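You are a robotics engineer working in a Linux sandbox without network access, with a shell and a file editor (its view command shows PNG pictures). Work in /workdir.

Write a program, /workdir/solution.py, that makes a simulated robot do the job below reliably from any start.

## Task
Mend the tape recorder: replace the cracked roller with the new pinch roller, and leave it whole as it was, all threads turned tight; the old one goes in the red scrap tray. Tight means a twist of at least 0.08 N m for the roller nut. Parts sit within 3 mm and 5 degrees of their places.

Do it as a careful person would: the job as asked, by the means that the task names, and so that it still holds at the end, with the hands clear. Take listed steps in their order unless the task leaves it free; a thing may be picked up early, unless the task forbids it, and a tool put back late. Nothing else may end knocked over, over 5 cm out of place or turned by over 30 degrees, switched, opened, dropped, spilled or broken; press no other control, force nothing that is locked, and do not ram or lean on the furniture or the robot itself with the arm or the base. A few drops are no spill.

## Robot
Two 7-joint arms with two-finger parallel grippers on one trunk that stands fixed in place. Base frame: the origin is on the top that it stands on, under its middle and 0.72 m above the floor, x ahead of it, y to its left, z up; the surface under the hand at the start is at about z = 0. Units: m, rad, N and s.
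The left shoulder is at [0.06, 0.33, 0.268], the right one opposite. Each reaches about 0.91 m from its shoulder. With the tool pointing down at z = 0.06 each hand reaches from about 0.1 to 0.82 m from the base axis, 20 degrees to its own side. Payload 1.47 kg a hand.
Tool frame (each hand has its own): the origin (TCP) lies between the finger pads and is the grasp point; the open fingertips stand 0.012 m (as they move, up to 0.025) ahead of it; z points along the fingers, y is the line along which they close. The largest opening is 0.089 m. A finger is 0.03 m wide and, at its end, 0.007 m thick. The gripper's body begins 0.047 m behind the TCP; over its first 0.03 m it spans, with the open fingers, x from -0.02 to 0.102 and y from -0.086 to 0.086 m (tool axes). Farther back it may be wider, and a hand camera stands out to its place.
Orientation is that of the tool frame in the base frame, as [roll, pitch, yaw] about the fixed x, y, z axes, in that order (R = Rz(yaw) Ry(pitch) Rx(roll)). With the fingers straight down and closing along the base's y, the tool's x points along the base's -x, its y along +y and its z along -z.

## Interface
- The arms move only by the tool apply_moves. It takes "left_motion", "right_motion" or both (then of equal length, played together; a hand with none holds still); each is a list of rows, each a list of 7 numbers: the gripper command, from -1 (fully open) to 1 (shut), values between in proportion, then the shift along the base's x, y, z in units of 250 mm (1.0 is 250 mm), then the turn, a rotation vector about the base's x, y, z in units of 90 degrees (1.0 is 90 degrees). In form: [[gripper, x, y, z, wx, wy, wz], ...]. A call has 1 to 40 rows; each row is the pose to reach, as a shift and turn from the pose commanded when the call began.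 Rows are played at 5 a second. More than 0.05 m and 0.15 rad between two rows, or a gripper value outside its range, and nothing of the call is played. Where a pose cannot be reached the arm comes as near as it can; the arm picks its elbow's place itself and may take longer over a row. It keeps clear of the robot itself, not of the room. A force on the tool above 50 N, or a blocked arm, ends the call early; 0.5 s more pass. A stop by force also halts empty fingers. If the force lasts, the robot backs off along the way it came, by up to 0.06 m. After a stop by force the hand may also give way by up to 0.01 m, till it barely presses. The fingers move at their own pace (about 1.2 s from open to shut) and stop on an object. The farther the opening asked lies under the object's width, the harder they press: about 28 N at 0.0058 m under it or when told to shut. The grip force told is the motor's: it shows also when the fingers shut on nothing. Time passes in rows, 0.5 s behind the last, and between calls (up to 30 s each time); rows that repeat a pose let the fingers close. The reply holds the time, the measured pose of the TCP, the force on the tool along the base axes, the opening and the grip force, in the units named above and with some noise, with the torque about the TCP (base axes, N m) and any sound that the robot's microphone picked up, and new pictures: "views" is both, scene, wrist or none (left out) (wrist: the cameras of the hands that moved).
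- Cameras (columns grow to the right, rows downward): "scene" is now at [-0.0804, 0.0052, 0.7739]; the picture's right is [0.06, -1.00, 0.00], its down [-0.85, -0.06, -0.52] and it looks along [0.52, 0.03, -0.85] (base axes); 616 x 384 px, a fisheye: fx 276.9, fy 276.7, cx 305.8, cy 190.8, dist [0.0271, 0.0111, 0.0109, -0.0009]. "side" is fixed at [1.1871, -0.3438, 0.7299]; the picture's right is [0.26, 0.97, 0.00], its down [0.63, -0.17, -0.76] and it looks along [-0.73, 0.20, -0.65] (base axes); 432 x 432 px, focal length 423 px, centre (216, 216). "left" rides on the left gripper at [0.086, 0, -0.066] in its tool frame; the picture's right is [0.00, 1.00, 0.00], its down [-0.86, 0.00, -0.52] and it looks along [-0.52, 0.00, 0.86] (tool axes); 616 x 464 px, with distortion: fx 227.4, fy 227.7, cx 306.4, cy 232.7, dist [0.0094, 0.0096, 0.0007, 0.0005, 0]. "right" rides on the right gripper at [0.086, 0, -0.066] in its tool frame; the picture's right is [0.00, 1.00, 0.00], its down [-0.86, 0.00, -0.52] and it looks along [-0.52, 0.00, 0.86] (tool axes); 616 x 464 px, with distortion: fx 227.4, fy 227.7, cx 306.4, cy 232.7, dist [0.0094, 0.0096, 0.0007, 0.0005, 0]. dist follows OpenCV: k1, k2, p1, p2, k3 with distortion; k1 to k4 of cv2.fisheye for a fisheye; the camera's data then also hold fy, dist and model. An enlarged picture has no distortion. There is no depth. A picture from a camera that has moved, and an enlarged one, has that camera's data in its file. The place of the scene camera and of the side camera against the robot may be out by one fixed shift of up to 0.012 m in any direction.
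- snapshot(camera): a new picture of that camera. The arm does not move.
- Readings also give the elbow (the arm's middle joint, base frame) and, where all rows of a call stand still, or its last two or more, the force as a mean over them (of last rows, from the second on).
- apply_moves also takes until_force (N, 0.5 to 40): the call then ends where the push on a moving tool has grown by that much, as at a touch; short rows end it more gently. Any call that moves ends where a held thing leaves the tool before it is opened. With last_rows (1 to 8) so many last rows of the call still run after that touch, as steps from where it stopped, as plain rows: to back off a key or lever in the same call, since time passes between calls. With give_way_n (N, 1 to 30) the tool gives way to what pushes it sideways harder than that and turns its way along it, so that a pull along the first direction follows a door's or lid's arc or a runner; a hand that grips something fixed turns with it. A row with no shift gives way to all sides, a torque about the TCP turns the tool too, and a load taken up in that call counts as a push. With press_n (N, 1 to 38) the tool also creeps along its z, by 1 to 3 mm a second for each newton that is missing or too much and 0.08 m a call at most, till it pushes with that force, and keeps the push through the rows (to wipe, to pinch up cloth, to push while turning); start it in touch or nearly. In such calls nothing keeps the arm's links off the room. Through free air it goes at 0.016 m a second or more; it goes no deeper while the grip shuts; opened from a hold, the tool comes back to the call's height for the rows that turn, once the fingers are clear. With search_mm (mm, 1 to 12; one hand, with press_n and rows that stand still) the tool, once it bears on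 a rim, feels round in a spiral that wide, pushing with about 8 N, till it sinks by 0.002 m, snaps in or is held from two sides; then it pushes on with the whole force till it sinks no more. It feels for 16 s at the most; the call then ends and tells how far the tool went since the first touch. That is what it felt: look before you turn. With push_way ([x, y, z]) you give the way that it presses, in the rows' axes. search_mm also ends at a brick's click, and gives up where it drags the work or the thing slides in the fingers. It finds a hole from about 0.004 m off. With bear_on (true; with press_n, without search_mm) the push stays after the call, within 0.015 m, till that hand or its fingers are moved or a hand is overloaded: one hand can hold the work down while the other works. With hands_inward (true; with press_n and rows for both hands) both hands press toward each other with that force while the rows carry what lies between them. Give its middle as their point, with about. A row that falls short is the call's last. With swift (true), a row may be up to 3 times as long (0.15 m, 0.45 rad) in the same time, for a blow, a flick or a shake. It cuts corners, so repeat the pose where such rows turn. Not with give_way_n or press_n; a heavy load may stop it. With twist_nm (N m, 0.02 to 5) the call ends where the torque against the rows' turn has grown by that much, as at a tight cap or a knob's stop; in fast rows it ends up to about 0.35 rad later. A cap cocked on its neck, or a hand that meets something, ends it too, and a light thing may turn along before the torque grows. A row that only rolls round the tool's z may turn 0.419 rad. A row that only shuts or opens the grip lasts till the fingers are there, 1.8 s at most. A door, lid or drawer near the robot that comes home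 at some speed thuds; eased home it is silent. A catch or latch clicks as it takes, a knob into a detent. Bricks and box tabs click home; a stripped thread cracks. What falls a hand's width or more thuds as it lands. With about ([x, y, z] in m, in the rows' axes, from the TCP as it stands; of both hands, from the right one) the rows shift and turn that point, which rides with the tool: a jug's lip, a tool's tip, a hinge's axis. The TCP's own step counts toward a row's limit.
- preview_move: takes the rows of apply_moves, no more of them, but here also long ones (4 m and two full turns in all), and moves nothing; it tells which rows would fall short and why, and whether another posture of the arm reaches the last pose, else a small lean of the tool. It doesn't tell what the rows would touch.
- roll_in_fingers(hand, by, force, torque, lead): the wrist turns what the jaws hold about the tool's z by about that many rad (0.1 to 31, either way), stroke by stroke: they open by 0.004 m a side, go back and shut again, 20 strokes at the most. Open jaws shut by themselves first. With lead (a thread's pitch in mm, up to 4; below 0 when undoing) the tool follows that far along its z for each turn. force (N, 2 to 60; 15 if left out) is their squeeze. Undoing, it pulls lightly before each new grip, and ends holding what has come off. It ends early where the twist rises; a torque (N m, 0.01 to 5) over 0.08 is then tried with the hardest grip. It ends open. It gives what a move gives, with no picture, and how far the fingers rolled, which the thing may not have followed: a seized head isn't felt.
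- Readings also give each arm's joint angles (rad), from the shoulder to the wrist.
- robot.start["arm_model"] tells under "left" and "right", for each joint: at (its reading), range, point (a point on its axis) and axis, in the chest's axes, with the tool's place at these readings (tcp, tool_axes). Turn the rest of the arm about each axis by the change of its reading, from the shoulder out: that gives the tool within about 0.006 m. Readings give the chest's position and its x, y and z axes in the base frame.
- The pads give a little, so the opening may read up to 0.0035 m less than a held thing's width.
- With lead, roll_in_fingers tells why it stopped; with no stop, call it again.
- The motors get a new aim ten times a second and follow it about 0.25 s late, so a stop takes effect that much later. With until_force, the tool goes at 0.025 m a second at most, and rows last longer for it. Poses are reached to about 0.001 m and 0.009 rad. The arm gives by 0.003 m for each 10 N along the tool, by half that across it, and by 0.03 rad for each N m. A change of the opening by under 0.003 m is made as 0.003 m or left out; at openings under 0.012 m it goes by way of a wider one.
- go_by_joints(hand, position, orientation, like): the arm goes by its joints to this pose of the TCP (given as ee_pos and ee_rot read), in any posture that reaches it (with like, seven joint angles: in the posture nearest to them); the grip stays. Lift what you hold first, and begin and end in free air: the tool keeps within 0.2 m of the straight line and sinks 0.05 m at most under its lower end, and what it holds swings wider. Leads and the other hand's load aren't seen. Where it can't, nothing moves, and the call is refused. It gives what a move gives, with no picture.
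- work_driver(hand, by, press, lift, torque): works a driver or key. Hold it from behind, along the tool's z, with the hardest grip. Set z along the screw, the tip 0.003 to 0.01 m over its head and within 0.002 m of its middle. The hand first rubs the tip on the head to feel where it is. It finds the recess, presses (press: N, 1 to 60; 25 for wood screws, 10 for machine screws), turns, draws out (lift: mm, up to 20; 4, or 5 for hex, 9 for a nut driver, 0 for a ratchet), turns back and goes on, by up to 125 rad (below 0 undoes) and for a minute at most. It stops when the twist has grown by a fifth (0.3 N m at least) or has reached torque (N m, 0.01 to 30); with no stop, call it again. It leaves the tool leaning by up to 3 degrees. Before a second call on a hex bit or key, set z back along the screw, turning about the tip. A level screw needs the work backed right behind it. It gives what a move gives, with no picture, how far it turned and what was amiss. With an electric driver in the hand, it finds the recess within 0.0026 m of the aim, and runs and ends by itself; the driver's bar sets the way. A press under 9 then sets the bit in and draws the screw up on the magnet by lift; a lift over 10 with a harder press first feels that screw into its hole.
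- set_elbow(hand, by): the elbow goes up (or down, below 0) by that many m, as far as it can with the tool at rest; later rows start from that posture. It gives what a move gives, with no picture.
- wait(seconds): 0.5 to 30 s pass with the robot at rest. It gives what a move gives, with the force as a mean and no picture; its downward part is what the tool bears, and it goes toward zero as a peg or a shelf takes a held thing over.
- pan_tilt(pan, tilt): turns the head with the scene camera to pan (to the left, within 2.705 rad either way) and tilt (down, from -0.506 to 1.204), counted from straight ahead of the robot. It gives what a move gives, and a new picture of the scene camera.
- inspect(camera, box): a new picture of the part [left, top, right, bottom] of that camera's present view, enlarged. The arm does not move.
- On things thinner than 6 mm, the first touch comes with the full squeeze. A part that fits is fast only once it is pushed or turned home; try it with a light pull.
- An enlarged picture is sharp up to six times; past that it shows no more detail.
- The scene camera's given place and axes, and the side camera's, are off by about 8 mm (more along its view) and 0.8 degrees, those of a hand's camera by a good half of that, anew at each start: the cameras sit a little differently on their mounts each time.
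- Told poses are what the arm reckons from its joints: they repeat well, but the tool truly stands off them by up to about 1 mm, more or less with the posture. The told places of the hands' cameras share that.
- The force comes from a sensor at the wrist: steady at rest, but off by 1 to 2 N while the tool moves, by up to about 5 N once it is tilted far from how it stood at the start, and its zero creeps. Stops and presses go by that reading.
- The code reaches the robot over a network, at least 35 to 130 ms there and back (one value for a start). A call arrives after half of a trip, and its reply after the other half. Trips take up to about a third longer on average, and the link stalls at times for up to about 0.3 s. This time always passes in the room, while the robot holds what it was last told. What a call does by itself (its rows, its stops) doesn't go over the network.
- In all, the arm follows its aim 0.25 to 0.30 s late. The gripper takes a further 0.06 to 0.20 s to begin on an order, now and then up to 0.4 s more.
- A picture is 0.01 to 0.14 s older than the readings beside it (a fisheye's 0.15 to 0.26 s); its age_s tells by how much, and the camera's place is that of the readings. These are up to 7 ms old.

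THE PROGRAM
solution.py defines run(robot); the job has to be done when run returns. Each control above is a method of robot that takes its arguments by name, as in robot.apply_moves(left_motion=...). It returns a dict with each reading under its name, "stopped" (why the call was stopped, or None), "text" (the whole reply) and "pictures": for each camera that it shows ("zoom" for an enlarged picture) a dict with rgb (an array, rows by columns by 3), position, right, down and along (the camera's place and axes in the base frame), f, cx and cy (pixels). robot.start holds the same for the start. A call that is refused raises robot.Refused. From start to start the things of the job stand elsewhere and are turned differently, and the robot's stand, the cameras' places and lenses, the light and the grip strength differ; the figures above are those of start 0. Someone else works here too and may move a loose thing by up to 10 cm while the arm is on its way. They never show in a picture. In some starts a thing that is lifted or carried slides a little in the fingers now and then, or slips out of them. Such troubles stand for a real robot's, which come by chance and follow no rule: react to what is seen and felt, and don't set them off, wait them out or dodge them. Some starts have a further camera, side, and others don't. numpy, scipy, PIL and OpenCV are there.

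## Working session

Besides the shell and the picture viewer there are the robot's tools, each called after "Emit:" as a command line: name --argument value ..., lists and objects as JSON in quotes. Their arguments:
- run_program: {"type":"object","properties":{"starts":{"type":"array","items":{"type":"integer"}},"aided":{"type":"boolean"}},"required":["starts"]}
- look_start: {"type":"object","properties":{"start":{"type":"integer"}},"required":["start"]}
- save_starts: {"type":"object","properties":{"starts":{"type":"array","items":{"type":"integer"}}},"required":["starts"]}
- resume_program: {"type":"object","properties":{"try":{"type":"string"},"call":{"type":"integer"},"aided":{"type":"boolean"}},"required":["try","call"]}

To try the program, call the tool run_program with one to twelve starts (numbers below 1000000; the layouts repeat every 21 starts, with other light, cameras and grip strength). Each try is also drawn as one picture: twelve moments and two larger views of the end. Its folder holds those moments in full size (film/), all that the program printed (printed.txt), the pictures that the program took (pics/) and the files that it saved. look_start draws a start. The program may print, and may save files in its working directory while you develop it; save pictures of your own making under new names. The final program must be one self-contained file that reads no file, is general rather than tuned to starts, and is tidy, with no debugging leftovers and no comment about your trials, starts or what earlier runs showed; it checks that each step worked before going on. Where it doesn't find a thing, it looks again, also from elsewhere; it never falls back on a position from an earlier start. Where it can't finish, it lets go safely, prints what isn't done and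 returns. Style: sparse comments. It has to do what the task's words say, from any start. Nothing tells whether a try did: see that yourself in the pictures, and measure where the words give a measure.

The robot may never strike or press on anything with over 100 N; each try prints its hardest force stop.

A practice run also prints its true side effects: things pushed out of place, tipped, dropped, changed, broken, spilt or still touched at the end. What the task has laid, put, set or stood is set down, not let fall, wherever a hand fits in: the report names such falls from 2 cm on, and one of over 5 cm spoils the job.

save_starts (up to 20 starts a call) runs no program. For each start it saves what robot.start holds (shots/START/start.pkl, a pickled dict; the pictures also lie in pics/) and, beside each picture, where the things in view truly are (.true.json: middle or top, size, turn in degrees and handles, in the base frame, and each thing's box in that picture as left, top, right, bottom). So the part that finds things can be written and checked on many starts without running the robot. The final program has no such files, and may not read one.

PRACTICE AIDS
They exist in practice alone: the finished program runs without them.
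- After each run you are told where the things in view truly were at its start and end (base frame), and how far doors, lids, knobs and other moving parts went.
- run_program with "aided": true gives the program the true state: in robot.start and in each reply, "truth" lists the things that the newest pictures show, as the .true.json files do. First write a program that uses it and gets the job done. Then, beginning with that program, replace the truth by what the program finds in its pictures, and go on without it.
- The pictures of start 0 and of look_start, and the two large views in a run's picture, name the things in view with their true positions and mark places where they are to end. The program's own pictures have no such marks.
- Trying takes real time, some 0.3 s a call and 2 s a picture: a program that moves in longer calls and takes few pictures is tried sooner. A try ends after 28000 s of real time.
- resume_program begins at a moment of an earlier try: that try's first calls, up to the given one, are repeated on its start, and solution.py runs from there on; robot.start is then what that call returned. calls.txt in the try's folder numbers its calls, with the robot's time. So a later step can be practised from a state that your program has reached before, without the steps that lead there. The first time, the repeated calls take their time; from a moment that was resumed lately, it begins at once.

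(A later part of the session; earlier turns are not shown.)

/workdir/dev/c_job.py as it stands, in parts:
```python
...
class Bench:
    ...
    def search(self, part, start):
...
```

```bash
cd /workdir && sed -n '56,74p;242,262p' runs/027_start208/printed.txt | cut -c1-260; echo; sed -n 305,375p runs/027_start211/printed.txt | cut -c1-260
```

```text
DROP head cover row 3 of 9 [([0.092, -0.018, 0.115], 54, 171.0)]
   #48 t=81.0 appl 9  p=[209.4  55.9 171.7] F=[0.3, 0.2, 0.4] Mz=-0.01 gap=0.0 j7=0.463 el=0.54 
   #49 t=82.2 appl 3  p=[209.4  55.9 171.7] F=[0.4, 0.2, 0.3] Mz=-0.01 gap=0.0 j7=0.463 el=0.54 
   #50 t=84.4 appl 3  p=[209.4  55.9 171.6] F=[0.4, 0.2, 0.3] Mz=-0.01 gap=0.0713 j7=0.463 el=0.54 
setback: the head cover slipped out of the fingers
   #51 t=85.8 appl 3  p=[209.4  55.9 171.6] F=[0.3, 0.2, 0.3] Mz=-0.01 gap=0.0772 j7=0.463 el=0.54 
   #52 t=86.8 appl 2  p=[209.4  55.9 171.6] F=[0.3, 0.3, 0.3] Mz=-0.01 gap=0.0772 j7=0.463 el=0.54 
   #53 t=88.3 appl 5  p=[243.8 -40.9 180.4] F=[0.6, 0.1, 0.4] Mz=-0.01 gap=0.0772 j7=0.049 el=0.49 
  #54 confirm scrap tray guess [243.7 -41.3  10. ] -> [244.  -41.4  10.1] tilt 0.0 yaw 179.9 ['1.00', 97, 97, 97, '1.00', 97, 97, 97, 0.49]  ['T[244.8 -41.   19. ] 0']
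   #55 t=90.1 appl 5  p=[210.1  56.2 212.8] F=[0.5, 0.4, 0.4] Mz=-0.01 gap=0.0772 j7=0.017 el=0.54 
  #56 confirm head cover guess [210.   56.4 132.8] -> None ['1.00', 38, 28, 34, '0.97', 22, 19, 22]  ['T[ 91.6 -17.6 115. ] 54']
   #57 t=91.3 appl 2  p=[209.7  56.5 210.4] F=[0.6, 0.1, 0.4] Mz=-0.01 gap=0.0772 j7=0.014 el=0.54 
    sweep [(0.54, [0.239, -0.07, 0.008]), (0.43, [0.237, -0.096, 0.008]), (0.36, [0.174, 0.15, 0.008])]
    sweep [(0.42, [0.096, -0.017, 0.085]), (0.36, [0.161, -0.116, 0.085])]
    sweep [(0.38, [0.145, -0.091, 0.102]), (0.3, [0.101, 0.022, 0.102])]
  #59 confirm head cover guess [239.4 -69.6   8. ] -> None ['1.00', 77, 22, 50, '1.00', 77, 22, 50]  ['T[ 91.6 -17.6 115. ] 54']
  #60 confirm head cover guess [237.4 -95.8   8. ] -> [239.5 -98.1   3.8] tilt 4.3 yaw 0.4 ['0.94', 76, 45, 64, '0.94', 76, 45, 62]  ['T[ 91.6 -17.6 115. ] 54']
done: take the head cover off
   #61 t=94.8 appl 8  p=[ 35.9 -62.4 179.5] F=[0.3, 0.3, 0.1] Mz=-0.01 gap=0.0772 j7=0.192 el=0.56 
done: screw the roller nut tight
   #201 t=608.6 appl 8  p=[239.6 -98.2 179.2] F=[1.0, 0.0, 0.1] Mz=-0.01 gap=0.0344 j7=-0.054 el=0.48 
  #202 confirm head cover guess [239.5 -98.1   3.8] -> None ['1.00', 35, 34, 34, '1.00', 38, 6, 25]  ['T[ 200.2 -153.7   23.8] 175']
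   #203 t=609.8 appl 2  p=[239.9 -98.3 210. ] F=[0.9, 0.0, -0.1] Mz=-0.01 gap=0.0344 j7=-0.01 el=0.47 
    sweep [(0.61, [0.202, -0.155, 0.008]), (0.38, [0.293, -0.056, 0.008]), (0.38, [0.268, -0.066, 0.008])]
    sweep [(0.27, [0.162, -0.122, 0.085]), (0.23, [0.15, -0.021, 0.085])]
    sweep [(0.23, [0.16, -0.094, 0.102]), (0.2, [0.124, -0.095, 0.102])]
  #205 confirm head cover guess [ 202.1 -155.4    7.8] -> [ 199.4 -151.8    4.7] tilt 7.4 yaw 39.6 ['1.00', 80, 39, 66, '1.00', 100, 37, 76]  ['T[ 200.2 -153.7   23.8] 175']
  plan head cover p=[ 200.9 -157.4   46.8] yaw_r=-139 wrist=39 tilt=21 crowd=0.19 extra=None cpu=0.0
   #206 t=614.5 appl 12  p=[ 200.5 -157.7  162.5] F=[1.0, 0.0, 0.5] Mz=0.0 gap=0.0716 j7=0.723 el=0.40 
   #207 t=616.8 appl 3  p=[ 199.1 -156.7   97.2] F=[1.0, -0.1, 0.2] Mz=0.0 gap=0.0716 j7=1.721 el=0.20 ['left SHORT: row 2 (row 2: joint 4 at its end (1 is at the shoulder); short by 0.014 m and 0.0 rad)']
setback: the hand did not get to its place
   #208 t=618.2 appl 3  p=[ 199.3 -156.9   97.2] F=[1.1, 0.0, -0.1] Mz=0.0 gap=0.0776 j7=1.723 el=0.20 
   #209 t=619.4 appl 3  p=[ 199.6 -156.5  162.7] F=[1.0, 0.1, 0.1] Mz=-0.01 gap=0.0776 j7=1.768 el=0.26 
  #210 confirm head cover guess [ 199.4 -151.8    4.7] -> None ['1.00', 100, 21, 68, '1.00', 100, 24, 69]  ['T[ 200.2 -153.7   23.8] 175']
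   #211 t=623.7 appl 18  p=[ 199.4 -152.   209.8] F=[1.0, -0.5, -0.1] Mz=-0.01 gap=0.0776 j7=0.119 el=0.26 
    sweep [(0.6, [0.202, -0.154, 0.008]), (0.58, [0.244, -0.369, 0.008]), (0.54, [0.218, -0.369, 0.008])]
    sweep [(0.34, [0.087, -0.14, 0.085]), (0.28, [0.079, -0.084, 0.085])]
    sweep [(0.3, [0.09, -0.131, 0.102]), (0.28, [0.116, -0.131, 0.102])]
  #213 confirm head cover guess [ 201.5 -153.8    7.8] -> [ 199.8 -151.7    7.2] tilt 4.5 yaw 40.1 ['1.00', 97, 30, 72, '1.00', 97, 30, 72]  ['T[ 200.2 -153.7   23.8] 175']
  plan head cover p=[ 200.6 -153.8   50.2] yaw_r=41 wrist=-71 tilt=25 crowd=0.24 extra=None cpu=0.1

DROP head cover row 4 of 11 [([0.201, 0.039, 0.064], 40, -158.0)]
   #258 t=695.3 appl 11  p=[ 69.4 -19.9 172.2] F=[0.2, 0.4, 0.8] Mz=-0.01 gap=0.0 j7=0.321 el=0.57 
   #259 t=696.6 appl 3  p=[ 69.4 -19.9 172.2] F=[0.3, 0.3, 0.8] Mz=0.0 gap=0.0 j7=0.321 el=0.57 
   #260 t=698.8 appl 3  p=[ 69.4 -19.9 172.1] F=[0.2, 0.2, 0.8] Mz=-0.01 gap=0.0712 j7=0.321 el=0.57 
setback: the head cover slipped out of the fingers
   #261 t=700.2 appl 3  p=[ 69.4 -19.9 172.1] F=[0.2, 0.3, 0.8] Mz=-0.01 gap=0.0773 j7=0.321 el=0.57 
   #262 t=701.2 appl 2  p=[ 69.4 -19.9 172.1] F=[0.2, 0.3, 0.7] Mz=0.0 gap=0.0773 j7=0.321 el=0.57 
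  #263 confirm head cover guess [ 69.6 -20.1 133.2] -> None ['1.00', 31, 13, 23, '1.00', 25, 4, 16]  ['T[200.6  39.4  64. ] 40']
   #264 t=703.1 appl 5  p=[ 70.  -19.9 210.3] F=[0.4, 0.4, 0.6] Mz=-0.01 gap=0.0773 j7=-0.007 el=0.56 
    sweep [(0.36, [0.026, -0.221, 0.008]), (0.36, [-0.016, -0.227, 0.008]), (0.35, [0.254, -0.012, 0.008])]
    sweep [(0.38, [-0.013, -0.052, 0.085]), (0.36, [0.018, 0.04, 0.085])]
    sweep [(0.43, [0.07, 0.019, 0.102]), (0.35, [-0.019, -0.054, 0.102])]
  #266 confirm head cover guess [ 70.5  19.  102. ] -> None ['1.00', 52, 12, 34, '1.00', 52, 12, 34]  ['T[200.6  39.4  64. ] 40']
  #267 confirm head cover guess [-13.  -51.5  85. ] -> None ['0.74', 77, 3, 42, '0.77', 61, 15, 38]  ['T[200.6  39.4  64. ] 40']
  #268 confirm head cover guess [18.2 40.  85. ] -> None ['0.97', 48, 15, 34, '1.00', 55, 13, 38]  ['T[200.6  39.4  64. ] 40']
   #269 t=706.1 appl 4  p=[ -0.2 -40.4 210.2] F=[0.1, 0.3, 0.8] Mz=0.0 gap=0.0773 j7=0.037 el=0.56 
    sweep [(0.39, [-0.058, -0.247, 0.008]), (0.34, [0.043, -0.237, 0.008]), (0.34, [-0.032, -0.244, 0.008])]
    sweep [(0.37, [-0.005, -0.073, 0.085]), (0.37, [-0.05, -0.126, 0.085])]
    sweep [(0.42, [0.049, 0.011, 0.102]), (0.36, [-0.054, -0.064, 0.102])]
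  #271 confirm head cover guess [ 49.2  10.9 102. ] -> None ['0.93', 58, 6, 36, '0.92', 54, 10, 34]  ['T[200.6  39.4  64. ] 40']
  #272 confirm head cover guess [ -58.2 -247.1    8. ] -> None ['1.00', 62, 34, 54, '0.97', 69, 31, 50]  ['T[200.6  39.4  64. ] 40']
  #273 confirm head cover guess [ -4.9 -72.8  85. ] -> None ['1.00', 33, 24, 29, '1.00', 43, 21, 33]  ['T[200.6  39.4  64. ] 40']
   #274 t=710.3 appl 9  p=[239.8  -0.3 209.4] F=[0.2, 0.3, 0.7] Mz=-0.01 gap=0.0773 j7=-0.178 el=0.50 
    sweep [(0.51, [0.203, 0.042, 0.008]), (0.36, [0.243, -0.078, 0.008]), (0.35, [0.211, -0.1, 0.008])]
    sweep [(0.28, [0.09, -0.081, 0.085]), (0.27, [0.149, -0.023, 0.085])]
    sweep [(0.26, [0.123, -0.004, 0.102]), (0.25, [0.149, -0.124, 0.102])]
  #276 confirm head cover guess [203.4  42.4   8. ] -> None ['0.89', 46, 62, 52, '0.89', 51, 53, 52]  ['T[200.6  39.4  64. ] 40']
  #277 confirm head cover guess [243.5 -78.3   8. ] -> None ['1.00', 60, 27, 44, '1.00', 60, 27, 44]  ['T[200.6  39.4  64. ] 40']
  #278 confirm head cover guess [211.4 -99.5   8. ] -> [209.8 -96.    7.2] tilt 7.4 yaw -3.1 ['1.00', 67, 57, 61, '1.00', 66, 57, 61]  ['T[200.6  39.4  64. ] 40']
  plan head cover p=[ 215.1 -100.    47. ] yaw_r=176 wrist=0 tilt=6 crowd=0.48 extra=None cpu=0.0
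   #279 t=714.5 appl 8  p=[215.6 -99.9 162.9] F=[-0.2, 0.3, 0.8] Mz=0.0 gap=0.0712 j7=0.005 el=0.49 
   #280 t=715.7 appl 3  p=[ 215.3 -100.1   82.7] F=[-0.1, 0.3, 0.9] Mz=0.0 gap=0.0712 j7=-0.03 el=0.53 
  #281 confirm head cover guess [209.8 -96.    7.2] -> None ['0.79', 64, 24, 46, '0.80', 52, 12, 34]  ['T[200.6  39.4  64. ] 40']
   #282 t=717.8 appl 6  p=[209.4 -95.6 210.5] F=[0.4, 0.3, 0.7] Mz=-0.01 gap=0.0712 j7=0.101 el=0.48 
    sweep [(0.4, [0.27, -0.059, 0.008]), (0.38, [0.237, 0.072, 0.008]), (0.38, [0.176, -0.061, 0.008])]
    sweep [(0.33, [0.156, -0.137, 0.085]), (0.29, [0.111, -0.045, 0.085])]
    sweep [(0.31, [0.146, -0.138, 0.102]), (0.26, [0.162, -0.098, 0.102])]
  #284 confirm head cover guess [270.2 -59.5   8. ] -> [270.9 -58.1   9.6] tilt 3.6 yaw -89.2 ['1.00', 61, 56, 55, '1.00', 61, 56, 55]  ['T[200.6  39.4  64. ] 40']
  plan head cover p=[270.9 -58.1  48.2] yaw_r=91 wrist=-64 tilt=0 crowd=0.66 extra=None cpu=0.0
   #285 t=722.2 appl 13  p=[270.7 -58.1 162.9] F=[0.3, 0.5, 0.7] Mz=-0.01 gap=0.0712 j7=-0.948 el=0.44 
   #286 t=723.8 appl 3  p=[270.5 -57.8  84.7] F=[0.3, 0.5, 0.8] Mz=0.0 gap=0.0712 j7=-0.531 el=0.44 
  #287 confirm head cover guess [270.9 -58.1   9.6] -> None ['1.00', 36, 19, 28, '1.00', 38, 10, 31]  ['T[200.6  39.4  64. ] 40']
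   #288 t=726.1 appl 7  p=[271.4 -57.7 209.7] F=[0.3, 0.3, 0.9] Mz=0.0 gap=0.0712 j7=-0.112 el=0.42 
    sweep [(0.46, [0.43, -0.279, 0.008]), (0.46, [0.201, 0.044, 0.008]), (0.43, [0.134, -0.312, 0.008])]
    sweep [(0.23, [0.142, -0.05, 0.085]), (0.23, [0.158, -0.097, 0.085])]
    sweep [(0.27, [0.138, -0.016, 0.102]), (0.24, [0.102, -0.054, 0.102])]
  #290 confirm head cover guess [ 429.9 -279.2    8. ] -> [ 431.  -279.9    6.2] tilt 2.4 yaw -54.4 ['1.00', 60, 50, 54, '1.00', 55, 62, 56]  ['T[200.6  39.4  64. ] 40']
  plan head cover p=[ 431.  -279.9   44.8] yaw_r=-54 wrist=52 tilt=0 crowd=0.00 extra=None cpu=0.0
   #291 t=729.9 appl 20  p=[ 309.3 -111.6  198.4] F=[0.4, 0.3, 0.9] Mz=-0.01 gap=0.0712 j7=-0.049 el=0.34 ["left SHORT: row 7 (row 7: the arm would meet the robot's body; short by 0.005 m and 0.07 rad)"]
setback: the hand did not get to its place
   #292 t=731.3 appl 3  p=[ 309.1 -111.6  198.6] F=[0.4, 0.3, 0.9] Mz=0.0 gap=0.0773 j7=-0.049 el=0.34 
   #293 t=732.3 appl 2  p=[ 309.1 -111.7  198.6] F=[0.5, 0.3, 0.9] Mz=0.0 gap=0.0773 j7=-0.049 el=0.34 
   #294 t=733.4 appl 17  p=[ 309.1 -111.6  198.6] F=[0.4, 0.3, 0.9] Mz=-0.01 gap=0.0773 j7=-0.049 el=0.34 ["left SHORT: row 2 (row 2: the arm would meet the robot's body; short by 0.014 m and 0.14 rad)"]
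  #295 confirm head cover guess [ 431.  -279.9    6.2] -> None ['0.49', 42, 36, 36, '0.40', 42, 37, 41]  ['T[200.6  39.4  64. ] 40']
   #296 t=734.6 appl 17  p=[ 309.1 -111.6  198.6] F=[0.5, 0.3, 0.9] Mz=0.0 gap=0.0773 j7=-0.049 el=0.34 ["left SHORT: row 2 (row 2: the arm would meet the robot's body; short by 0.014 m and 0.14 rad)"]
    sweep [(0.39, [0.275, -0.352, 0.008]), (0.38, [0.334, -0.348, 0.008]), (0.38, [0.366, -0.345, 0.008])]
    sweep [(0.07, [0.164, -0.112, 0.085]), (0.05, [0.142, -0.07, 0.085])]
    sweep [(0.06, [0.164, -0.11, 0.102]), (0.05, [0.144, -0.076, 0.102])]
  #298 confirm head cover guess [ 274.6 -352.1    8. ] -> [ 283.8 -363.6    8.9] tilt 1.2 yaw -84.4 ['0.93', 77, 37, 57, '0.93', 58, 40, 49]  ['T[200.6  39.4  64. ] 40']
  plan head cover p=[ 283.8 -363.6   47.5] yaw_r=-84 wrist=30 tilt=0 crowd=0.00 extra=None cpu=0.0
   #299 t=737.0 appl 16  p=[ 309.3 -112.8  198.1] F=[0.4, 0.4, 1.0] Mz=0.0 gap=0.0712 j7=-0.045 el=0.34 ["left SHORT: row 2 (row 2: the arm would meet the robot's body; short by 0.017 m and 0.122 rad)"]
setback: the hand did not get to its place
   #300 t=738.6 appl 3  p=[ 309.3 -112.8  198. ] F=[0.4, 0.3, 0.9] Mz=0.0 gap=0.0773 j7=-0.045 el=0.34 
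   #301 t=739.7 appl 2  p=[ 309.3 -112.8  198. ] F=[0.4, 0.4, 1.1] Mz=0.0 gap=0.0773 j7=-0.045 el=0.34 
   #302 t=740.7 appl 12  p=[ 309.3 -112.8  198. ] F=[0.4, 0.3, 1.0] Mz=0.0 gap=0.0773 j7=-0.045 el=0.34 ["left SHORT: row 2 (row 2: the arm would meet the robot's body; short by 0.025 m and 0.14 rad)"]
  #303 confirm head cover guess [ 283.8 -363.6    8.9] -> [ 293.6 -368.1   10.3] tilt 1.0 yaw -83.1 ['0.94', 72, 62, 66, '0.92', 71, 43, 57]  ['T[200.6  39.4  64. ] 40']
  plan head cover p=[ 293.6 -368.1   48.9] yaw_r=-83 wrist=29 tilt=0 crowd=0.00 extra=None cpu=0.0
   #304 t=742.1 appl 16  p=[ 309.3 -112.8  198. ] F=[0.4, 0.4, 0.9] Mz=0.0 gap=0.0712 j7=-0.045 el=0.34 ["left SHORT: row 2 (row 2: the arm would meet the robot's body; short by 0.018 m and 0.14 rad)"]
setback: the hand did not get to its place
   #305 t=743.6 appl 3  p=[ 309.3 -112.8  198. ] F=[0.3, 0.3, 0.9] Mz=-0.01 gap=0.0773 j7=-0.045 el=0.34 
   #306 t=744.6 appl 2  p=[ 309.3 -112.8  198. ] F=[0.4, 0.4, 0.9] Mz=0.0 gap=0.0773 j7=-0.045 el=0.34 
```

```bash
cd /workdir && cat > /tmp/sc.py <<'E'
import re,glob,ast,numpy as np,collections
D=collections.defaultdict(list)
for f in sorted(glob.glob('runs/02[234]_*/printed.txt')):
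    for l in open(f):
        m=re.search(r"confirm (.*?) guess \[(.*?)\] -> (None|\[.*?\] tilt \S+ yaw \S+) (\['.*?\])",l)
        if not m: continue
        g=ast.literal_eval(m[4]); rows=[g[i:i+4] for i in range(0,len(g)//4*4,4)]
        b=max(rows,key=lambda r:r[3])
        D[m[1],'grip' in l,m[3]=='None'].append((float(b[0]),*b[1:],f[5:18],l.split()[0]))
for k,v in sorted(D.items()):
    a=np.array([r[:4] for r in v])
    print(k,len(v),'\n',np.percentile(a,[0,2,10,50,100],axis=0).T.round(2).tolist())
    if not k[2]: print('   worst',sorted(v,key=lambda r:r[3])[:3])
E
python3 /tmp/sc.py; grep -n -B3 -A3 "left the tool" runs/024_start102/printed.txt | cut -c1-230
```

```text
('cracked roller', False, False) 128 
 [[1.0, 1.0, 1.0, 1.0, 1.0], [80.0, 82.08, 86.0, 91.0, 98.0], [67.0, 70.54, 73.0, 86.5, 100.0], [74.0, 79.0, 81.0, 89.0, 97.0]]
   worst [(1.0, 80, 67, 74, '024_start106/', '#66'), (1.0, 85, 71, 78, '023_start16/p', '#67'), (1.0, 83, 76, 79, '023_start10/p', '#71')]
('cracked roller', True, False) 32 
 [[0.8, 0.82, 0.83, 0.87, 1.0], [68.0, 68.0, 72.2, 78.0, 88.0], [100.0, 100.0, 100.0, 100.0, 100.0], [88.0, 88.0, 89.1, 92.0, 95.0]]
   worst [(0.9, 68, 100, 88, '024_start102/', '#75'), (0.85, 68, 100, 88, '024_start110/', '#74'), (0.92, 72, 100, 89, '022_start13/p', '#75')]
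('head cover', False, False) 197 
 [[0.82, 0.9, 1.0, 1.0, 1.0], [76.0, 81.76, 89.0, 99.0, 100.0], [39.0, 49.84, 71.6, 83.0, 93.0], [69.0, 73.0, 84.0, 92.0, 97.0]]
   worst [(1.0, 76, 54, 69, '022_start3/pr', '#23'), (1.0, 83, 50, 71, '023_start20/p', '#23'), (1.0, 84, 46, 71, '023_start20/p', '#179')]
('head cover', False, True) 4 
 [[1.0, 1.0, 1.0, 1.0, 1.0], [56.0, 56.84, 60.2, 85.0, 100.0], [19.0, 19.18, 19.9, 24.5, 31.0], [42.0, 42.9, 46.5, 63.5, 73.0]]
('head cover', True, False) 68 
 [[0.67, 0.7, 0.72, 0.91, 1.0], [67.0, 73.4, 86.7, 95.0, 99.0], [40.0, 42.04, 56.7, 81.0, 90.0], [63.0, 69.02, 77.7, 88.0, 95.0]]
   worst [(0.91, 70, 46, 63, '022_start18/p', '#31'), (0.92, 67, 78, 68, '022_start18/p', '#36'), (0.91, 87, 46, 71, '023_start19/p', '#30')]
('new roller', False, False) 100 
 [[1.0, 1.0, 1.0, 1.0, 1.0], [63.0, 70.88, 85.0, 93.0, 100.0], [70.0, 73.0, 77.9, 100.0, 100.0], [76.0, 77.98, 79.0, 95.0, 100.0]]
   worst [(1.0, 91, 78, 76, '022_start3/pr', '#104'), (1.0, 63, 100, 77, '022_start3/pr', '#86'), (1.0, 95, 79, 78, '023_start14/p', '#104')]
('new roller', False, True) 3 
 [[0.78, 0.79, 0.82, 1.0, 1.0], [21.0, 21.16, 21.8, 25.0, 25.0], [1.0, 1.88, 5.4, 23.0, 25.0], [9.0, 9.52, 11.6, 22.0, 23.0]]
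('new roller', True, False) 64 
 [[0.83, 0.83, 0.87, 0.9, 1.0], [63.0, 65.78, 75.0, 81.0, 90.0], [100.0, 100.0, 100.0, 100.0, 100.0], [86.0, 87.0, 89.3, 92.0, 96.0]]
   worst [(0.87, 63, 100, 86, '024_start110/', '#96'), (1.0, 68, 100, 87, '022_start0/pr', '#95'), (0.87, 65, 100, 87, '024_start110/', '#94')]
('roller nut', False, False) 354 
 [[0.64, 0.98, 1.0, 1.0, 1.0], [67.0, 75.0, 81.0, 90.0, 100.0], [78.0, 85.0, 92.0, 100.0, 100.0], [75.0, 81.0, 85.0, 92.0, 100.0]]
   worst [(1.0, 67, 100, 75, '022_start18/p', '#119'), (1.0, 68, 100, 77, '022_start0/pr', '#61'), (1.0, 67, 100, 77, '023_start21/p', '#106')]
('roller nut', False, True) 1 
 [[1.0, 1.0, 1.0, 1.0, 1.0], [31.0, 31.0, 31.0, 31.0, 31.0], [10.0, 10.0, 10.0, 10.0, 10.0], [23.0, 23.0, 23.0, 23.0, 23.0]]
('roller nut', True, False) 129 
 [[0.86, 0.86, 0.89, 0.97, 1.0], [78.0, 81.56, 84.0, 90.0, 100.0], [89.0, 92.0, 100.0, 100.0, 100.0], [85.0, 87.0, 88.0, 92.0, 99.0]]
   worst [(0.88, 83, 89, 85, '024_start104/', '#55'), (1.0, 78, 100, 86, '022_start0/pr', '#114'), (1.0, 85, 100, 87, '022_start18/p', '#126')]
('scrap tray', False, False) 129 
 [[0.81, 0.82, 0.84, 1.0, 1.0], [71.0, 85.68, 90.0, 96.0, 100.0], [71.0, 85.68, 90.0, 96.0, 100.0], [71.0, 85.68, 90.0, 96.0, 100.0]]
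   worst [(0.86, 71, 71, 71, '022_start9/pr', '#81'), (1.0, 80, 80, 80, '022_start9/pr', '#61'), (1.0, 84, 84, 84, '022_start18/p', '#85')]
106-   #91 t=330.7 appl 3  p=[-215.3  -60.1   36.5] F=[0.1, -0.4, -0.1] Mz=0.0 gap=0.0279 j7=0.482 el=0.49 
107-   #92 t=333.5 appl 11  p=[-215.2  -60.2   72.5] F=[0.3, -0.3, -0.7] Mz=-0.01 gap=0.0279 j7=0.473 el=0.50 
108-  plan new roller p=[ 35.9 -62.1 116.8] yaw_r=-105 wrist=-3 tilt=0 crowd=0.04 extra=None cpu=0.0
109:   #93 t=335.4 appl 11  p=[-125.   -60.8  163.9] F=[-0.1, -0.1, -0.3] Mz=0.0 gap=0.0 j7=0.288 el=0.55 ['heard: thud', 'stopped in row 6 (right hand): the held thing left the tool; the commanded pose is now the measured one']
110-   #94 t=336.6 appl 3  p=[-125.   -60.8  163.8] F=[0.1, -0.1, -0.3] Mz=0.0 gap=0.0 j7=0.288 el=0.55 
111-   #95 t=338.6 appl 3  p=[-125.   -60.8  163.8] F=[0.1, -0.2, -0.4] Mz=0.0 gap=0.0407 j7=0.288 el=0.55 
112-setback: the new roller slipped out of the fingers
--
150-   #127 t=387.1 appl 3  p=[105. -41. 111.] F=[0.1, -0.2, -0.2] Mz=0.0 gap=0.022 j7=-0.176 el=0.56 
151-   #128 t=389.9 appl 11  p=[104.8 -40.4 147.8] F=[-0.1, -0.3, -0.7] Mz=-0.01 gap=0.022 j7=-0.206 el=0.56 
152-  plan roller nut p=[ 35.5 -62.5 134.9] yaw_r=-97 wrist=10 tilt=0 crowd=0.08 extra=None cpu=0.1
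153:   #129 t=391.4 appl 4  p=[ 35.2 -62.3 163.1] F=[0.0, -0.1, -0.4] Mz=-0.01 gap=0.0 j7=-0.136 el=0.56 ['stopped in row 4 (right hand): the held thing left the tool; the commanded pose is now the measured one']
154-   #130 t=392.6 appl 3  p=[ 35.4 -62.2 163. ] F=[0.1, -0.3, -0.4] Mz=-0.01 gap=0.0 j7=-0.136 el=0.56 
155-   #131 t=394.9 appl 3  p=[ 35.4 -62.2 163. ] F=[0.0, -0.2, -0.4] Mz=-0.01 gap=0.0348 j7=-0.136 el=0.56 
156-setback: the roller nut slipped out of the fingers
```

```bash
cd /workdir && cat > /tmp/gl.py <<'E'
import glob,cv2,numpy as np,os
for d in sorted(glob.glob('runs/02[2347]_*')):
    fs=[f for f in sorted(glob.glob(d+'/pics/0[012]*.png')) if 'scene' not in f and 'side' not in f and '/000' not in f][:5]
    print(d[5:],[round(float((cv2.imread(f).min(2)>245).mean()),2) for f in fs], end=' | ')
E
python3 /tmp/gl.py; echo; ls shots | head -30; cat shots/22/pics/000_scene.true.json | head -c 2500
```

```text
022_start0 [0.0, 0.0, 0.0, 0.0, 0.0] | 022_start12 [0.0, 0.0, 0.01, 0.01, 0.01] | 022_start13 [0.01, 0.0, 0.01, 0.01, 0.0] | 022_start18 [0.0, 0.0, 0.0, 0.0, 0.0] | 022_start3 [0.0, 0.0, 0.02, 0.02, 0.0] | 022_start5 [0.0, 0.01, 0.0, 0.0, 0.01] | 022_start8 [0.0, 0.0, 0.0, 0.0, 0.0] | 022_start9 [0.01, 0.0, 0.02, 0.0, 0.0] | 023_start10 [0.02, 0.0, 0.03, 0.02, 0.03] | 023_start14 [0.0, 0.0, 0.0, 0.0, 0.0] | 023_start15 [0.0, 0.0, 0.0, 0.0, 0.0] | 023_start16 [0.01, 0.0, 0.02, 0.0, 0.0] | 023_start17 [0.0, 0.0, 0.02, 0.01, 0.0] | 023_start19 [0.0, 0.0, 0.0, 0.0, 0.0] | 023_start2 [0.01, 0.0, 0.01, 0.0, 0.0] | 023_start20 [0.02, 0.0, 0.0, 0.02, 0.0] | 023_start21 [0.0, 0.0, 0.0, 0.0, 0.0] | 023_start4 [0.0, 0.0, 0.0, 0.0, 0.0] | 023_start6 [0.01, 0.0, 0.01, 0.02, 0.0] | 023_start7 [0.0, 0.0, 0.0, 0.0, 0.0] | 024_start100 [0.01, 0.0, 0.01, 0.0, 0.0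] | 024_start101 [0.01, 0.0, 0.01, 0.01, 0.0] | 024_start102 [0.0, 0.0, 0.0, 0.0, 0.01] | 024_start103 [0.01, 0.0, 0.0, 0.0, 0.01] | 024_start104 [0.01, 0.0, 0.04, 0.02, 0.0] | 024_start105 [0.0, 0.0, 0.0, 0.0, 0.01] | 024_start106 [0.01, 0.0, 0.01, 0.0, 0.0] | 024_start107 [0.0, 0.0, 0.0, 0.0, 0.0] | 024_start108 [0.0, 0.0, 0.0, 0.0, 0.0] | 024_start109 [0.0, 0.0, 0.0, 0.0, 0.0] | 024_start110 [0.0, 0.0, 0.0, 0.0, 0.0] | 024_start111 [0.0, 0.0, 0.0, 0.0, 0.0] | 027_start200 [0.0, 0.02, 0.01, 0.0, 0.0] | 027_start201 [0.0, 0.01, 0.01, 0.02, 0.01] | 027_start202 [0.01, 0.0, 0.0, 0.0, 0.0] | 027_start203 [0.0, 0.0, 0.0, 0.0, 0.0] | 027_start204 [0.0, 0.0, 0.0, 0.0, 0.0] | 027_start205 [0.01, 0.0, 0.02, 0.0, 0.0] | 027_start206 [0.02, 0.0, 0.01, 0.0, 0.0] | 027_start207 [0.0, 0.0, 0.0, 0.0, 0.0] | 027_start208 [0.01, 0.0, 0.03, 0.0, 0.0] | 027_start209 [0.15, 0.12, 0.34, 0.13, 0.17] | 027_start210 [0.0, 0.0, 0.01, 0.0, 0.01] | 027_start211 [0.0, 0.0, 0.0, 0.0, 0.0] | 
0
1
10
11
12
13
14
15
16
17
18
19
2
20
21
22
23
3
4
42
5
6
7
8
9
{"time_s": 0.0, "things": [{"name": "tape recorder", "centre": [0.466, 0.133, 0.061], "size": [0.29, 0.25, 0.106], "yaw": 174.0, "tilt": 0, "foot_top_z": [0.008, 0.114], "box": [273, 225, 378, 326]}, {"name": "pinch roller", "centre": [0.686, 0.172, 0.014], "size": [0.028, 0.028, 0.012], "yaw": 174.0, "tilt": 0, "foot_top_z": [0.008, 0.02]}, {"name": "head cover", "centre": [0.472, 0.191, 0.101], "size": [0.131, 0.053, 0.036], "yaw": 174.0, "tilt": 0, "foot_top_z": [0.083, 0.119], "box": [296, 235, 328, 276]}, {"name": "red scrap tray inside", "top": [0.226, 0.197, 0.012], "size": [0.1, 0.08], "yaw": 174.0}, {"name": "repair board", "centre": [0.466, 0.133, 0.004], "size": [0.66, 0.26, 0.008], "yaw": 174.0, "tilt": 0, "foot_top_z": [0.0, 0.008],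 "box": [236, 208, 383, 382]}, {"name": "recorder leaflet", "centre": [0.579, -0.248, 0.107], "size": [0.32, 0.163, 0.213], "yaw": 163.0, "tilt": 0, "foot_top_z": [0.0, 0.213], "box": [397, 216, 479, 329]}, {"name": "red scrap tray", "centre": [0.226, 0.197, 0.019], "size": [0.11, 0.09, 0.022], "yaw": 174.0, "tilt": 0, "foot_top_z": [0.008, 0.03], "box": [258, 310, 304, 354]}]}
```

Emit:
save_starts --starts '[300,301,302,303,304,305,306,307,308,309,310,311,312,313,314,315,316,317,318,209]'

```text
shots/300: start.pkl, pics/000_scene.true.json, pics/000_right.true.json, pics/000_left.true.json, pics/000_side.true.json
shots/301: start.pkl, pics/000_scene.true.json, pics/000_right.true.json, pics/000_left.true.json, pics/000_side.true.json
shots/302: start.pkl, pics/000_scene.true.json, pics/000_right.true.json, pics/000_left.true.json, pics/000_side.true.json
shots/303: start.pkl, pics/000_scene.true.json, pics/000_right.true.json, pics/000_left.true.json, pics/000_side.true.json
shots/304: start.pkl, pics/000_scene.true.json, pics/000_right.true.json, pics/000_left.true.json, pics/000_side.true.json
shots/305: start.pkl, pics/000_scene.true.json, pics/000_right.true.json, pics/000_left.true.json, pics/000_side.true.json
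shots/306: start.pkl, pics/000_scene.true.json, pics/000_right.true.json, pics/000_left.true.json, pics/000_side.true.json
shots/307: start.pkl, pics/000_scene.true.json, pics/000_right.true.json, pics/000_left.true.json, pics/000_side.true.json
shots/308: start.pkl, pics/000_scene.true.json, pics/000_right.true.json, pics/000_left.true.json, pics/000_side.true.json
shots/309: start.pkl, pics/000_scene.true.json, pics/000_right.true.json, pics/000_left.true.json, pics/000_side.true.json
shots/310: start.pkl, pics/000_scene.true.json, pics/000_right.true.json, pics/000_left.true.json, pics/000_side.true.json
shots/311: start.pkl, pics/000_scene.true.json, pics/000_right.true.json, pics/000_left.true.json, pics/000_side.true.json
shots/312: start.pkl, pics/000_scene.true.json, pics/000_right.true.json, pics/000_left.true.json, pics/000_side.true.json
shots/313: start.pkl, pics/000_scene.true.json, pics/000_right.true.json, pics/000_left.true.json, pics/000_side.true.json
shots/314: start.pkl, pics/000_scene.true.json, pics/000_right.true.json, pics/000_left.true.json, pics/000_side.true.json
shots/315: start.pkl, pics/000_scene.true.json, pics/000_right.true.json, pics/000_left.true.json, pics/000_side.true.json
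shots/316: start.pkl, pics/000_scene.true.json, pics/000_right.true.json, pics/000_left.true.json, pics/000_side.true.json
shots/317: start.pkl, pics/000_scene.true.json, pics/000_right.true.json, pics/000_left.true.json, pics/000_side.true.json
shots/318: start.pkl, pics/000_scene.true.json, pics/000_right.true.json, pics/000_left.true.json, pics/000_side.true.json
shots/209: start.pkl, pics/000_scene.true.json, pics/000_right.true.json, pics/000_left.true.json, pics/000_side.true.json
```

```bash
cd /workdir; cat > dev/light.py <<'E'
import glob,cv2,numpy as np,sys
for s in sys.argv[1:]:
    out=[]
    for c in ('scene','left','right'):
        i=cv2.imread(f'shots/{s}/pics/000_{c}.png').astype(np.float32); g=i.mean(2)
        n=np.median(np.abs(g-cv2.medianBlur(g,3))[g>30]); sh=np.percentile(np.abs(cv2.Laplacian(cv2.GaussianBlur(g,(0,0),.7),-1)),99)/g.std()
        out.append(f'sat {(i.min(2)>245).mean():.2f} mean {g.mean():3.0f} n {n:.1f} sh {sh:.2f} w {(i[...,2].mean()-i[...,0].mean())/g.mean():+.2f}')
    print(s,' | '.join(out))
E
python3 dev/light.py $(seq 300 318) 209
```

```text
300 sat 0.00 mean  97 n 1.0 sh 0.97 w +0.16 | sat 0.00 mean  95 n 1.3 sh 1.06 w +0.24 | sat 0.00 mean  95 n 0.7 sh 0.43 w +0.08
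301 sat 0.00 mean  92 n 0.7 sh 0.71 w +0.13 | sat 0.00 mean  78 n 0.3 sh 0.63 w +0.18 | sat 0.00 mean  91 n 1.0 sh 0.68 w +0.07
302 sat 0.00 mean  94 n 1.0 sh 0.79 w +0.10 | sat 0.00 mean  98 n 0.3 sh 0.48 w +0.08 | sat 0.02 mean 125 n 1.0 sh 0.88 w +0.11
303 sat 0.01 mean 106 n 0.7 sh 0.86 w +0.02 | sat 0.01 mean 106 n 1.0 sh 0.44 w +0.05 | sat 0.00 mean  93 n 0.3 sh 0.38 w -0.03
304 sat 0.00 mean 104 n 1.0 sh 0.64 w +0.16 | sat 0.00 mean 102 n 1.0 sh 0.49 w +0.02 | sat 0.00 mean  97 n 1.0 sh 0.72 w -0.02
305 sat 0.00 mean 110 n 1.0 sh 0.66 w +0.11 | sat 0.00 mean 117 n 0.7 sh 1.01 w -0.13 | sat 0.01 mean 108 n 0.7 sh 1.03 w +0.06
306 sat 0.00 mean 105 n 0.3 sh 0.70 w +0.08 | sat 0.00 mean 109 n 0.7 sh 0.50 w +0.05 | sat 0.00 mean 115 n 0.7 sh 0.93 w +0.01
307 sat 0.01 mean 102 n 0.7 sh 0.78 w +0.06 | sat 0.00 mean  87 n 1.0 sh 0.73 w +0.05 | sat 0.00 mean  96 n 0.3 sh 0.44 w -0.06
308 sat 0.00 mean 103 n 1.0 sh 0.83 w +0.07 | sat 0.00 mean  94 n 0.3 sh 0.74 w +0.04 | sat 0.00 mean  98 n 0.3 sh 0.82 w +0.03
309 sat 0.00 mean  99 n 1.0 sh 0.73 w +0.31 | sat 0.00 mean  88 n 1.0 sh 0.45 w +0.32 | sat 0.00 mean  94 n 0.7 sh 0.46 w +0.03
310 sat 0.04 mean 112 n 0.3 sh 0.65 w +0.16 | sat 0.00 mean  99 n 0.7 sh 0.69 w +0.32 | sat 0.00 mean  90 n 0.3 sh 0.47 w +0.12
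311 sat 0.02 mean 105 n 0.7 sh 0.74 w +0.15 | sat 0.01 mean 114 n 0.7 sh 0.86 w +0.17 | sat 0.00 mean  78 n 0.3 sh 0.83 w +0.09
312 sat 0.00 mean  97 n 0.3 sh 0.92 w +0.19 | sat 0.00 mean  90 n 1.0 sh 0.53 w +0.14 | sat 0.00 mean  89 n 0.3 sh 0.65 w +0.09
313 sat 0.00 mean  99 n 0.7 sh 0.79 w +0.03 | sat 0.00 mean 108 n 0.3 sh 0.49 w +0.15 | sat 0.00 mean  91 n 1.0 sh 1.10 w +0.07
314 sat 0.00 mean 115 n 1.0 sh 0.90 w +0.19 | sat 0.00 mean 105 n 0.7 sh 0.47 w +0.22 | sat 0.02 mean 119 n 0.3 sh 0.35 w +0.07
315 sat 0.03 mean 119 n 1.0 sh 0.83 w +0.16 | sat 0.00 mean 122 n 0.7 sh 0.82 w +0.05 | sat 0.00 mean 112 n 0.3 sh 0.69 w +0.01
316 sat 0.00 mean  92 n 1.3 sh 0.75 w +0.04 | sat 0.00 mean  88 n 1.0 sh 1.03 w +0.13 | sat 0.00 mean 104 n 0.3 sh 0.87 w -0.02
317 sat 0.00 mean  93 n 0.3 sh 0.63 w +0.24 | sat 0.00 mean  98 n 0.7 sh 0.76 w +0.23 | sat 0.00 mean  86 n 0.7 sh 0.71 w +0.17
318 sat 0.00 mean  81 n 0.3 sh 0.61 w +0.00 | sat 0.00 mean  92 n 0.7 sh 1.06 w +0.05 | sat 0.00 mean  88 n 1.0 sh 0.92 w +0.08
209 sat 0.02 mean 105 n 0.7 sh 0.62 w +0.09 | sat 0.07 mean 165 n 1.0 sh 0.85 w +0.10 | sat 0.00 mean  90 n 1.0 sh 0.51 w +0.04
```

Emit:
save_starts --starts '[320,321,322,323,324,325,326,327,328,329,330,331,332,333,334,335,336,337,338,339]'

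```text
shots/320: start.pkl, pics/000_scene.true.json, pics/000_right.true.json, pics/000_left.true.json, pics/000_side.true.json
shots/321: start.pkl, pics/000_scene.true.json, pics/000_right.true.json, pics/000_left.true.json, pics/000_side.true.json
shots/322: start.pkl, pics/000_scene.true.json, pics/000_right.true.json, pics/000_left.true.json, pics/000_side.true.json
shots/323: start.pkl, pics/000_scene.true.json, pics/000_right.true.json, pics/000_left.true.json, pics/000_side.true.json
shots/324: start.pkl, pics/000_scene.true.json, pics/000_right.true.json, pics/000_left.true.json, pics/000_side.true.json
shots/325: start.pkl, pics/000_scene.true.json, pics/000_right.true.json, pics/000_left.true.json, pics/000_side.true.json
shots/326: start.pkl, pics/000_scene.true.json, pics/000_right.true.json, pics/000_left.true.json, pics/000_side.true.json
shots/327: start.pkl, pics/000_scene.true.json, pics/000_right.true.json, pics/000_left.true.json, pics/000_side.true.json
shots/328: start.pkl, pics/000_scene.true.json, pics/000_right.true.json, pics/000_left.true.json, pics/000_side.true.json
shots/329: start.pkl, pics/000_scene.true.json, pics/000_right.true.json, pics/000_left.true.json, pics/000_side.true.json
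shots/330: start.pkl, pics/000_scene.true.json, pics/000_right.true.json, pics/000_left.true.json, pics/000_side.true.json
shots/331: start.pkl, pics/000_scene.true.json, pics/000_right.true.json, pics/000_left.true.json, pics/000_side.true.json
shots/332: start.pkl, pics/000_scene.true.json, pics/000_right.true.json, pics/000_left.true.json, pics/000_side.true.json
shots/333: start.pkl, pics/000_scene.true.json, pics/000_right.true.json, pics/000_left.true.json, pics/000_side.true.json
shots/334: start.pkl, pics/000_scene.true.json, pics/000_right.true.json, pics/000_left.true.json, pics/000_side.true.json
shots/335: start.pkl, pics/000_scene.true.json, pics/000_right.true.json, pics/000_left.true.json, pics/000_side.true.json
shots/336: start.pkl, pics/000_scene.true.json, pics/000_right.true.json, pics/000_left.true.json, pics/000_side.true.json
shots/337: start.pkl, pics/000_scene.true.json, pics/000_right.true.json, pics/000_left.true.json, pics/000_side.true.json
shots/338: start.pkl, pics/000_scene.true.json, pics/000_right.true.json, pics/000_left.true.json, pics/000_side.true.json
shots/339: start.pkl, pics/000_scene.true.json, pics/000_right.true.json, pics/000_left.true.json, pics/000_side.true.json
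```

Emit:
save_starts --starts '[340,341,342,343,344,345,346,347,348,349,350,351,352,353,354,355,356,357,358,359]'

```text
shots/340: start.pkl, pics/000_scene.true.json, pics/000_right.true.json, pics/000_left.true.json, pics/000_side.true.json
shots/341: start.pkl, pics/000_scene.true.json, pics/000_right.true.json, pics/000_left.true.json, pics/000_side.true.json
shots/342: start.pkl, pics/000_scene.true.json, pics/000_right.true.json, pics/000_left.true.json, pics/000_side.true.json
shots/343: start.pkl, pics/000_scene.true.json, pics/000_right.true.json, pics/000_left.true.json, pics/000_side.true.json
shots/344: start.pkl, pics/000_scene.true.json, pics/000_right.true.json, pics/000_left.true.json, pics/000_side.true.json
shots/345: start.pkl, pics/000_scene.true.json, pics/000_right.true.json, pics/000_left.true.json, pics/000_side.true.json
shots/346: start.pkl, pics/000_scene.true.json, pics/000_right.true.json, pics/000_left.true.json, pics/000_side.true.json
shots/347: start.pkl, pics/000_scene.true.json, pics/000_right.true.json, pics/000_left.true.json, pics/000_side.true.json
shots/348: start.pkl, pics/000_scene.true.json, pics/000_right.true.json, pics/000_left.true.json, pics/000_side.true.json
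shots/349: start.pkl, pics/000_scene.true.json, pics/000_right.true.json, pics/000_left.true.json, pics/000_side.true.json
shots/350: start.pkl, pics/000_scene.true.json, pics/000_right.true.json, pics/000_left.true.json, pics/000_side.true.json
shots/351: start.pkl, pics/000_scene.true.json, pics/000_right.true.json, pics/000_left.true.json, pics/000_side.true.json
shots/352: start.pkl, pics/000_scene.true.json, pics/000_right.true.json, pics/000_left.true.json, pics/000_side.true.json
shots/353: start.pkl, pics/000_scene.true.json, pics/000_right.true.json, pics/000_left.true.json, pics/000_side.true.json
shots/354: start.pkl, pics/000_scene.true.json, pics/000_right.true.json, pics/000_left.true.json, pics/000_side.true.json
shots/355: start.pkl, pics/000_scene.true.json, pics/000_right.true.json, pics/000_left.true.json, pics/000_side.true.json
shots/356: start.pkl, pics/000_scene.true.json, pics/000_right.true.json, pics/000_left.true.json, pics/000_side.true.json
shots/357: start.pkl, pics/000_scene.true.json, pics/000_right.true.json, pics/000_left.true.json, pics/000_side.true.json
shots/358: start.pkl, pics/000_scene.true.json, pics/000_right.true.json, pics/000_left.true.json, pics/000_side.true.json
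shots/359: start.pkl, pics/000_scene.true.json, pics/000_right.true.json, pics/000_left.true.json, pics/000_side.true.json
```

Emit:
save_starts --starts '[360,361,362,363,364,365,366,367,368,369,370,371,372,373,374,375,376,377,378,379]'

```text
shots/360: start.pkl, pics/000_scene.true.json, pics/000_right.true.json, pics/000_left.true.json, pics/000_side.true.json
shots/361: start.pkl, pics/000_scene.true.json, pics/000_right.true.json, pics/000_left.true.json, pics/000_side.true.json
shots/362: start.pkl, pics/000_scene.true.json, pics/000_right.true.json, pics/000_left.true.json, pics/000_side.true.json
shots/363: start.pkl, pics/000_scene.true.json, pics/000_right.true.json, pics/000_left.true.json, pics/000_side.true.json
shots/364: start.pkl, pics/000_scene.true.json, pics/000_right.true.json, pics/000_left.true.json, pics/000_side.true.json
shots/365: start.pkl, pics/000_scene.true.json, pics/000_right.true.json, pics/000_left.true.json, pics/000_side.true.json
shots/366: start.pkl, pics/000_scene.true.json, pics/000_right.true.json, pics/000_left.true.json, pics/000_side.true.json
shots/367: start.pkl, pics/000_scene.true.json, pics/000_right.true.json, pics/000_left.true.json, pics/000_side.true.json
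shots/368: start.pkl, pics/000_scene.true.json, pics/000_right.true.json, pics/000_left.true.json, pics/000_side.true.json
shots/369: start.pkl, pics/000_scene.true.json, pics/000_right.true.json, pics/000_left.true.json, pics/000_side.true.json
shots/370: start.pkl, pics/000_scene.true.json, pics/000_right.true.json, pics/000_left.true.json, pics/000_side.true.json
shots/371: start.pkl, pics/000_scene.true.json, pics/000_right.true.json, pics/000_left.true.json, pics/000_side.true.json
shots/372: start.pkl, pics/000_scene.true.json, pics/000_right.true.json, pics/000_left.true.json, pics/000_side.true.json
shots/373: start.pkl, pics/000_scene.true.json, pics/000_right.true.json, pics/000_left.true.json, pics/000_side.true.json
shots/374: start.pkl, pics/000_scene.true.json, pics/000_right.true.json, pics/000_left.true.json, pics/000_side.true.json
shots/375: start.pkl, pics/000_scene.true.json, pics/000_right.true.json, pics/000_left.true.json, pics/000_side.true.json
shots/376: start.pkl, pics/000_scene.true.json, pics/000_right.true.json, pics/000_left.true.json, pics/000_side.true.json
shots/377: start.pkl, pics/000_scene.true.json, pics/000_right.true.json, pics/000_left.true.json, pics/000_side.true.json
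shots/378: start.pkl, pics/000_scene.true.json, pics/000_right.true.json, pics/000_left.true.json, pics/000_side.true.json
shots/379: start.pkl, pics/000_scene.true.json, pics/000_right.true.json, pics/000_left.true.json, pics/000_side.true.json
```

```bash
cd /workdir && python3 dev/light.py $(seq 320 379) | awk '{m=0; for(i=1;i<=NF;i++){ if($i=="mean" && ($(i+1)>125||$(i+1)<75)) m=1; if($i=="n"&&$(i+1)>1.4)m=1; if($i=="sh"&&$(i+1)<0.33)m=1; if($i=="w"&&($(i+1)>0.33||$(i+1)<-0.15))m=1;  if($i=="sat"&&$(i+1)>0.04)m=1}; if(m)print}'
```

```text
326 sat 0.01 mean 134 n 1.0 sh 0.64 w +0.16 | sat 0.00 mean 101 n 0.3 sh 0.79 w +0.02 | sat 0.06 mean 138 n 0.3 sh 0.58 w +0.10
340 sat 0.08 mean 124 n 1.3 sh 0.87 w +0.08 | sat 0.00 mean 115 n 1.0 sh 0.78 w +0.30 | sat 0.00 mean  95 n 0.3 sh 0.66 w +0.10
345 sat 0.02 mean 127 n 0.7 sh 0.86 w +0.15 | sat 0.01 mean 121 n 0.7 sh 0.46 w +0.21 | sat 0.00 mean 112 n 0.7 sh 0.78 w +0.05
352 sat 0.00 mean  87 n 1.3 sh 0.85 w -0.00 | sat 0.00 mean  74 n 1.0 sh 0.48 w +0.05 | sat 0.00 mean  94 n 0.7 sh 0.58 w +0.02
373 sat 0.10 mean 123 n 0.3 sh 0.65 w +0.09 | sat 0.04 mean 119 n 0.3 sh 0.46 w +0.20 | sat 0.00 mean 114 n 0.3 sh 0.56 w +0.02
```

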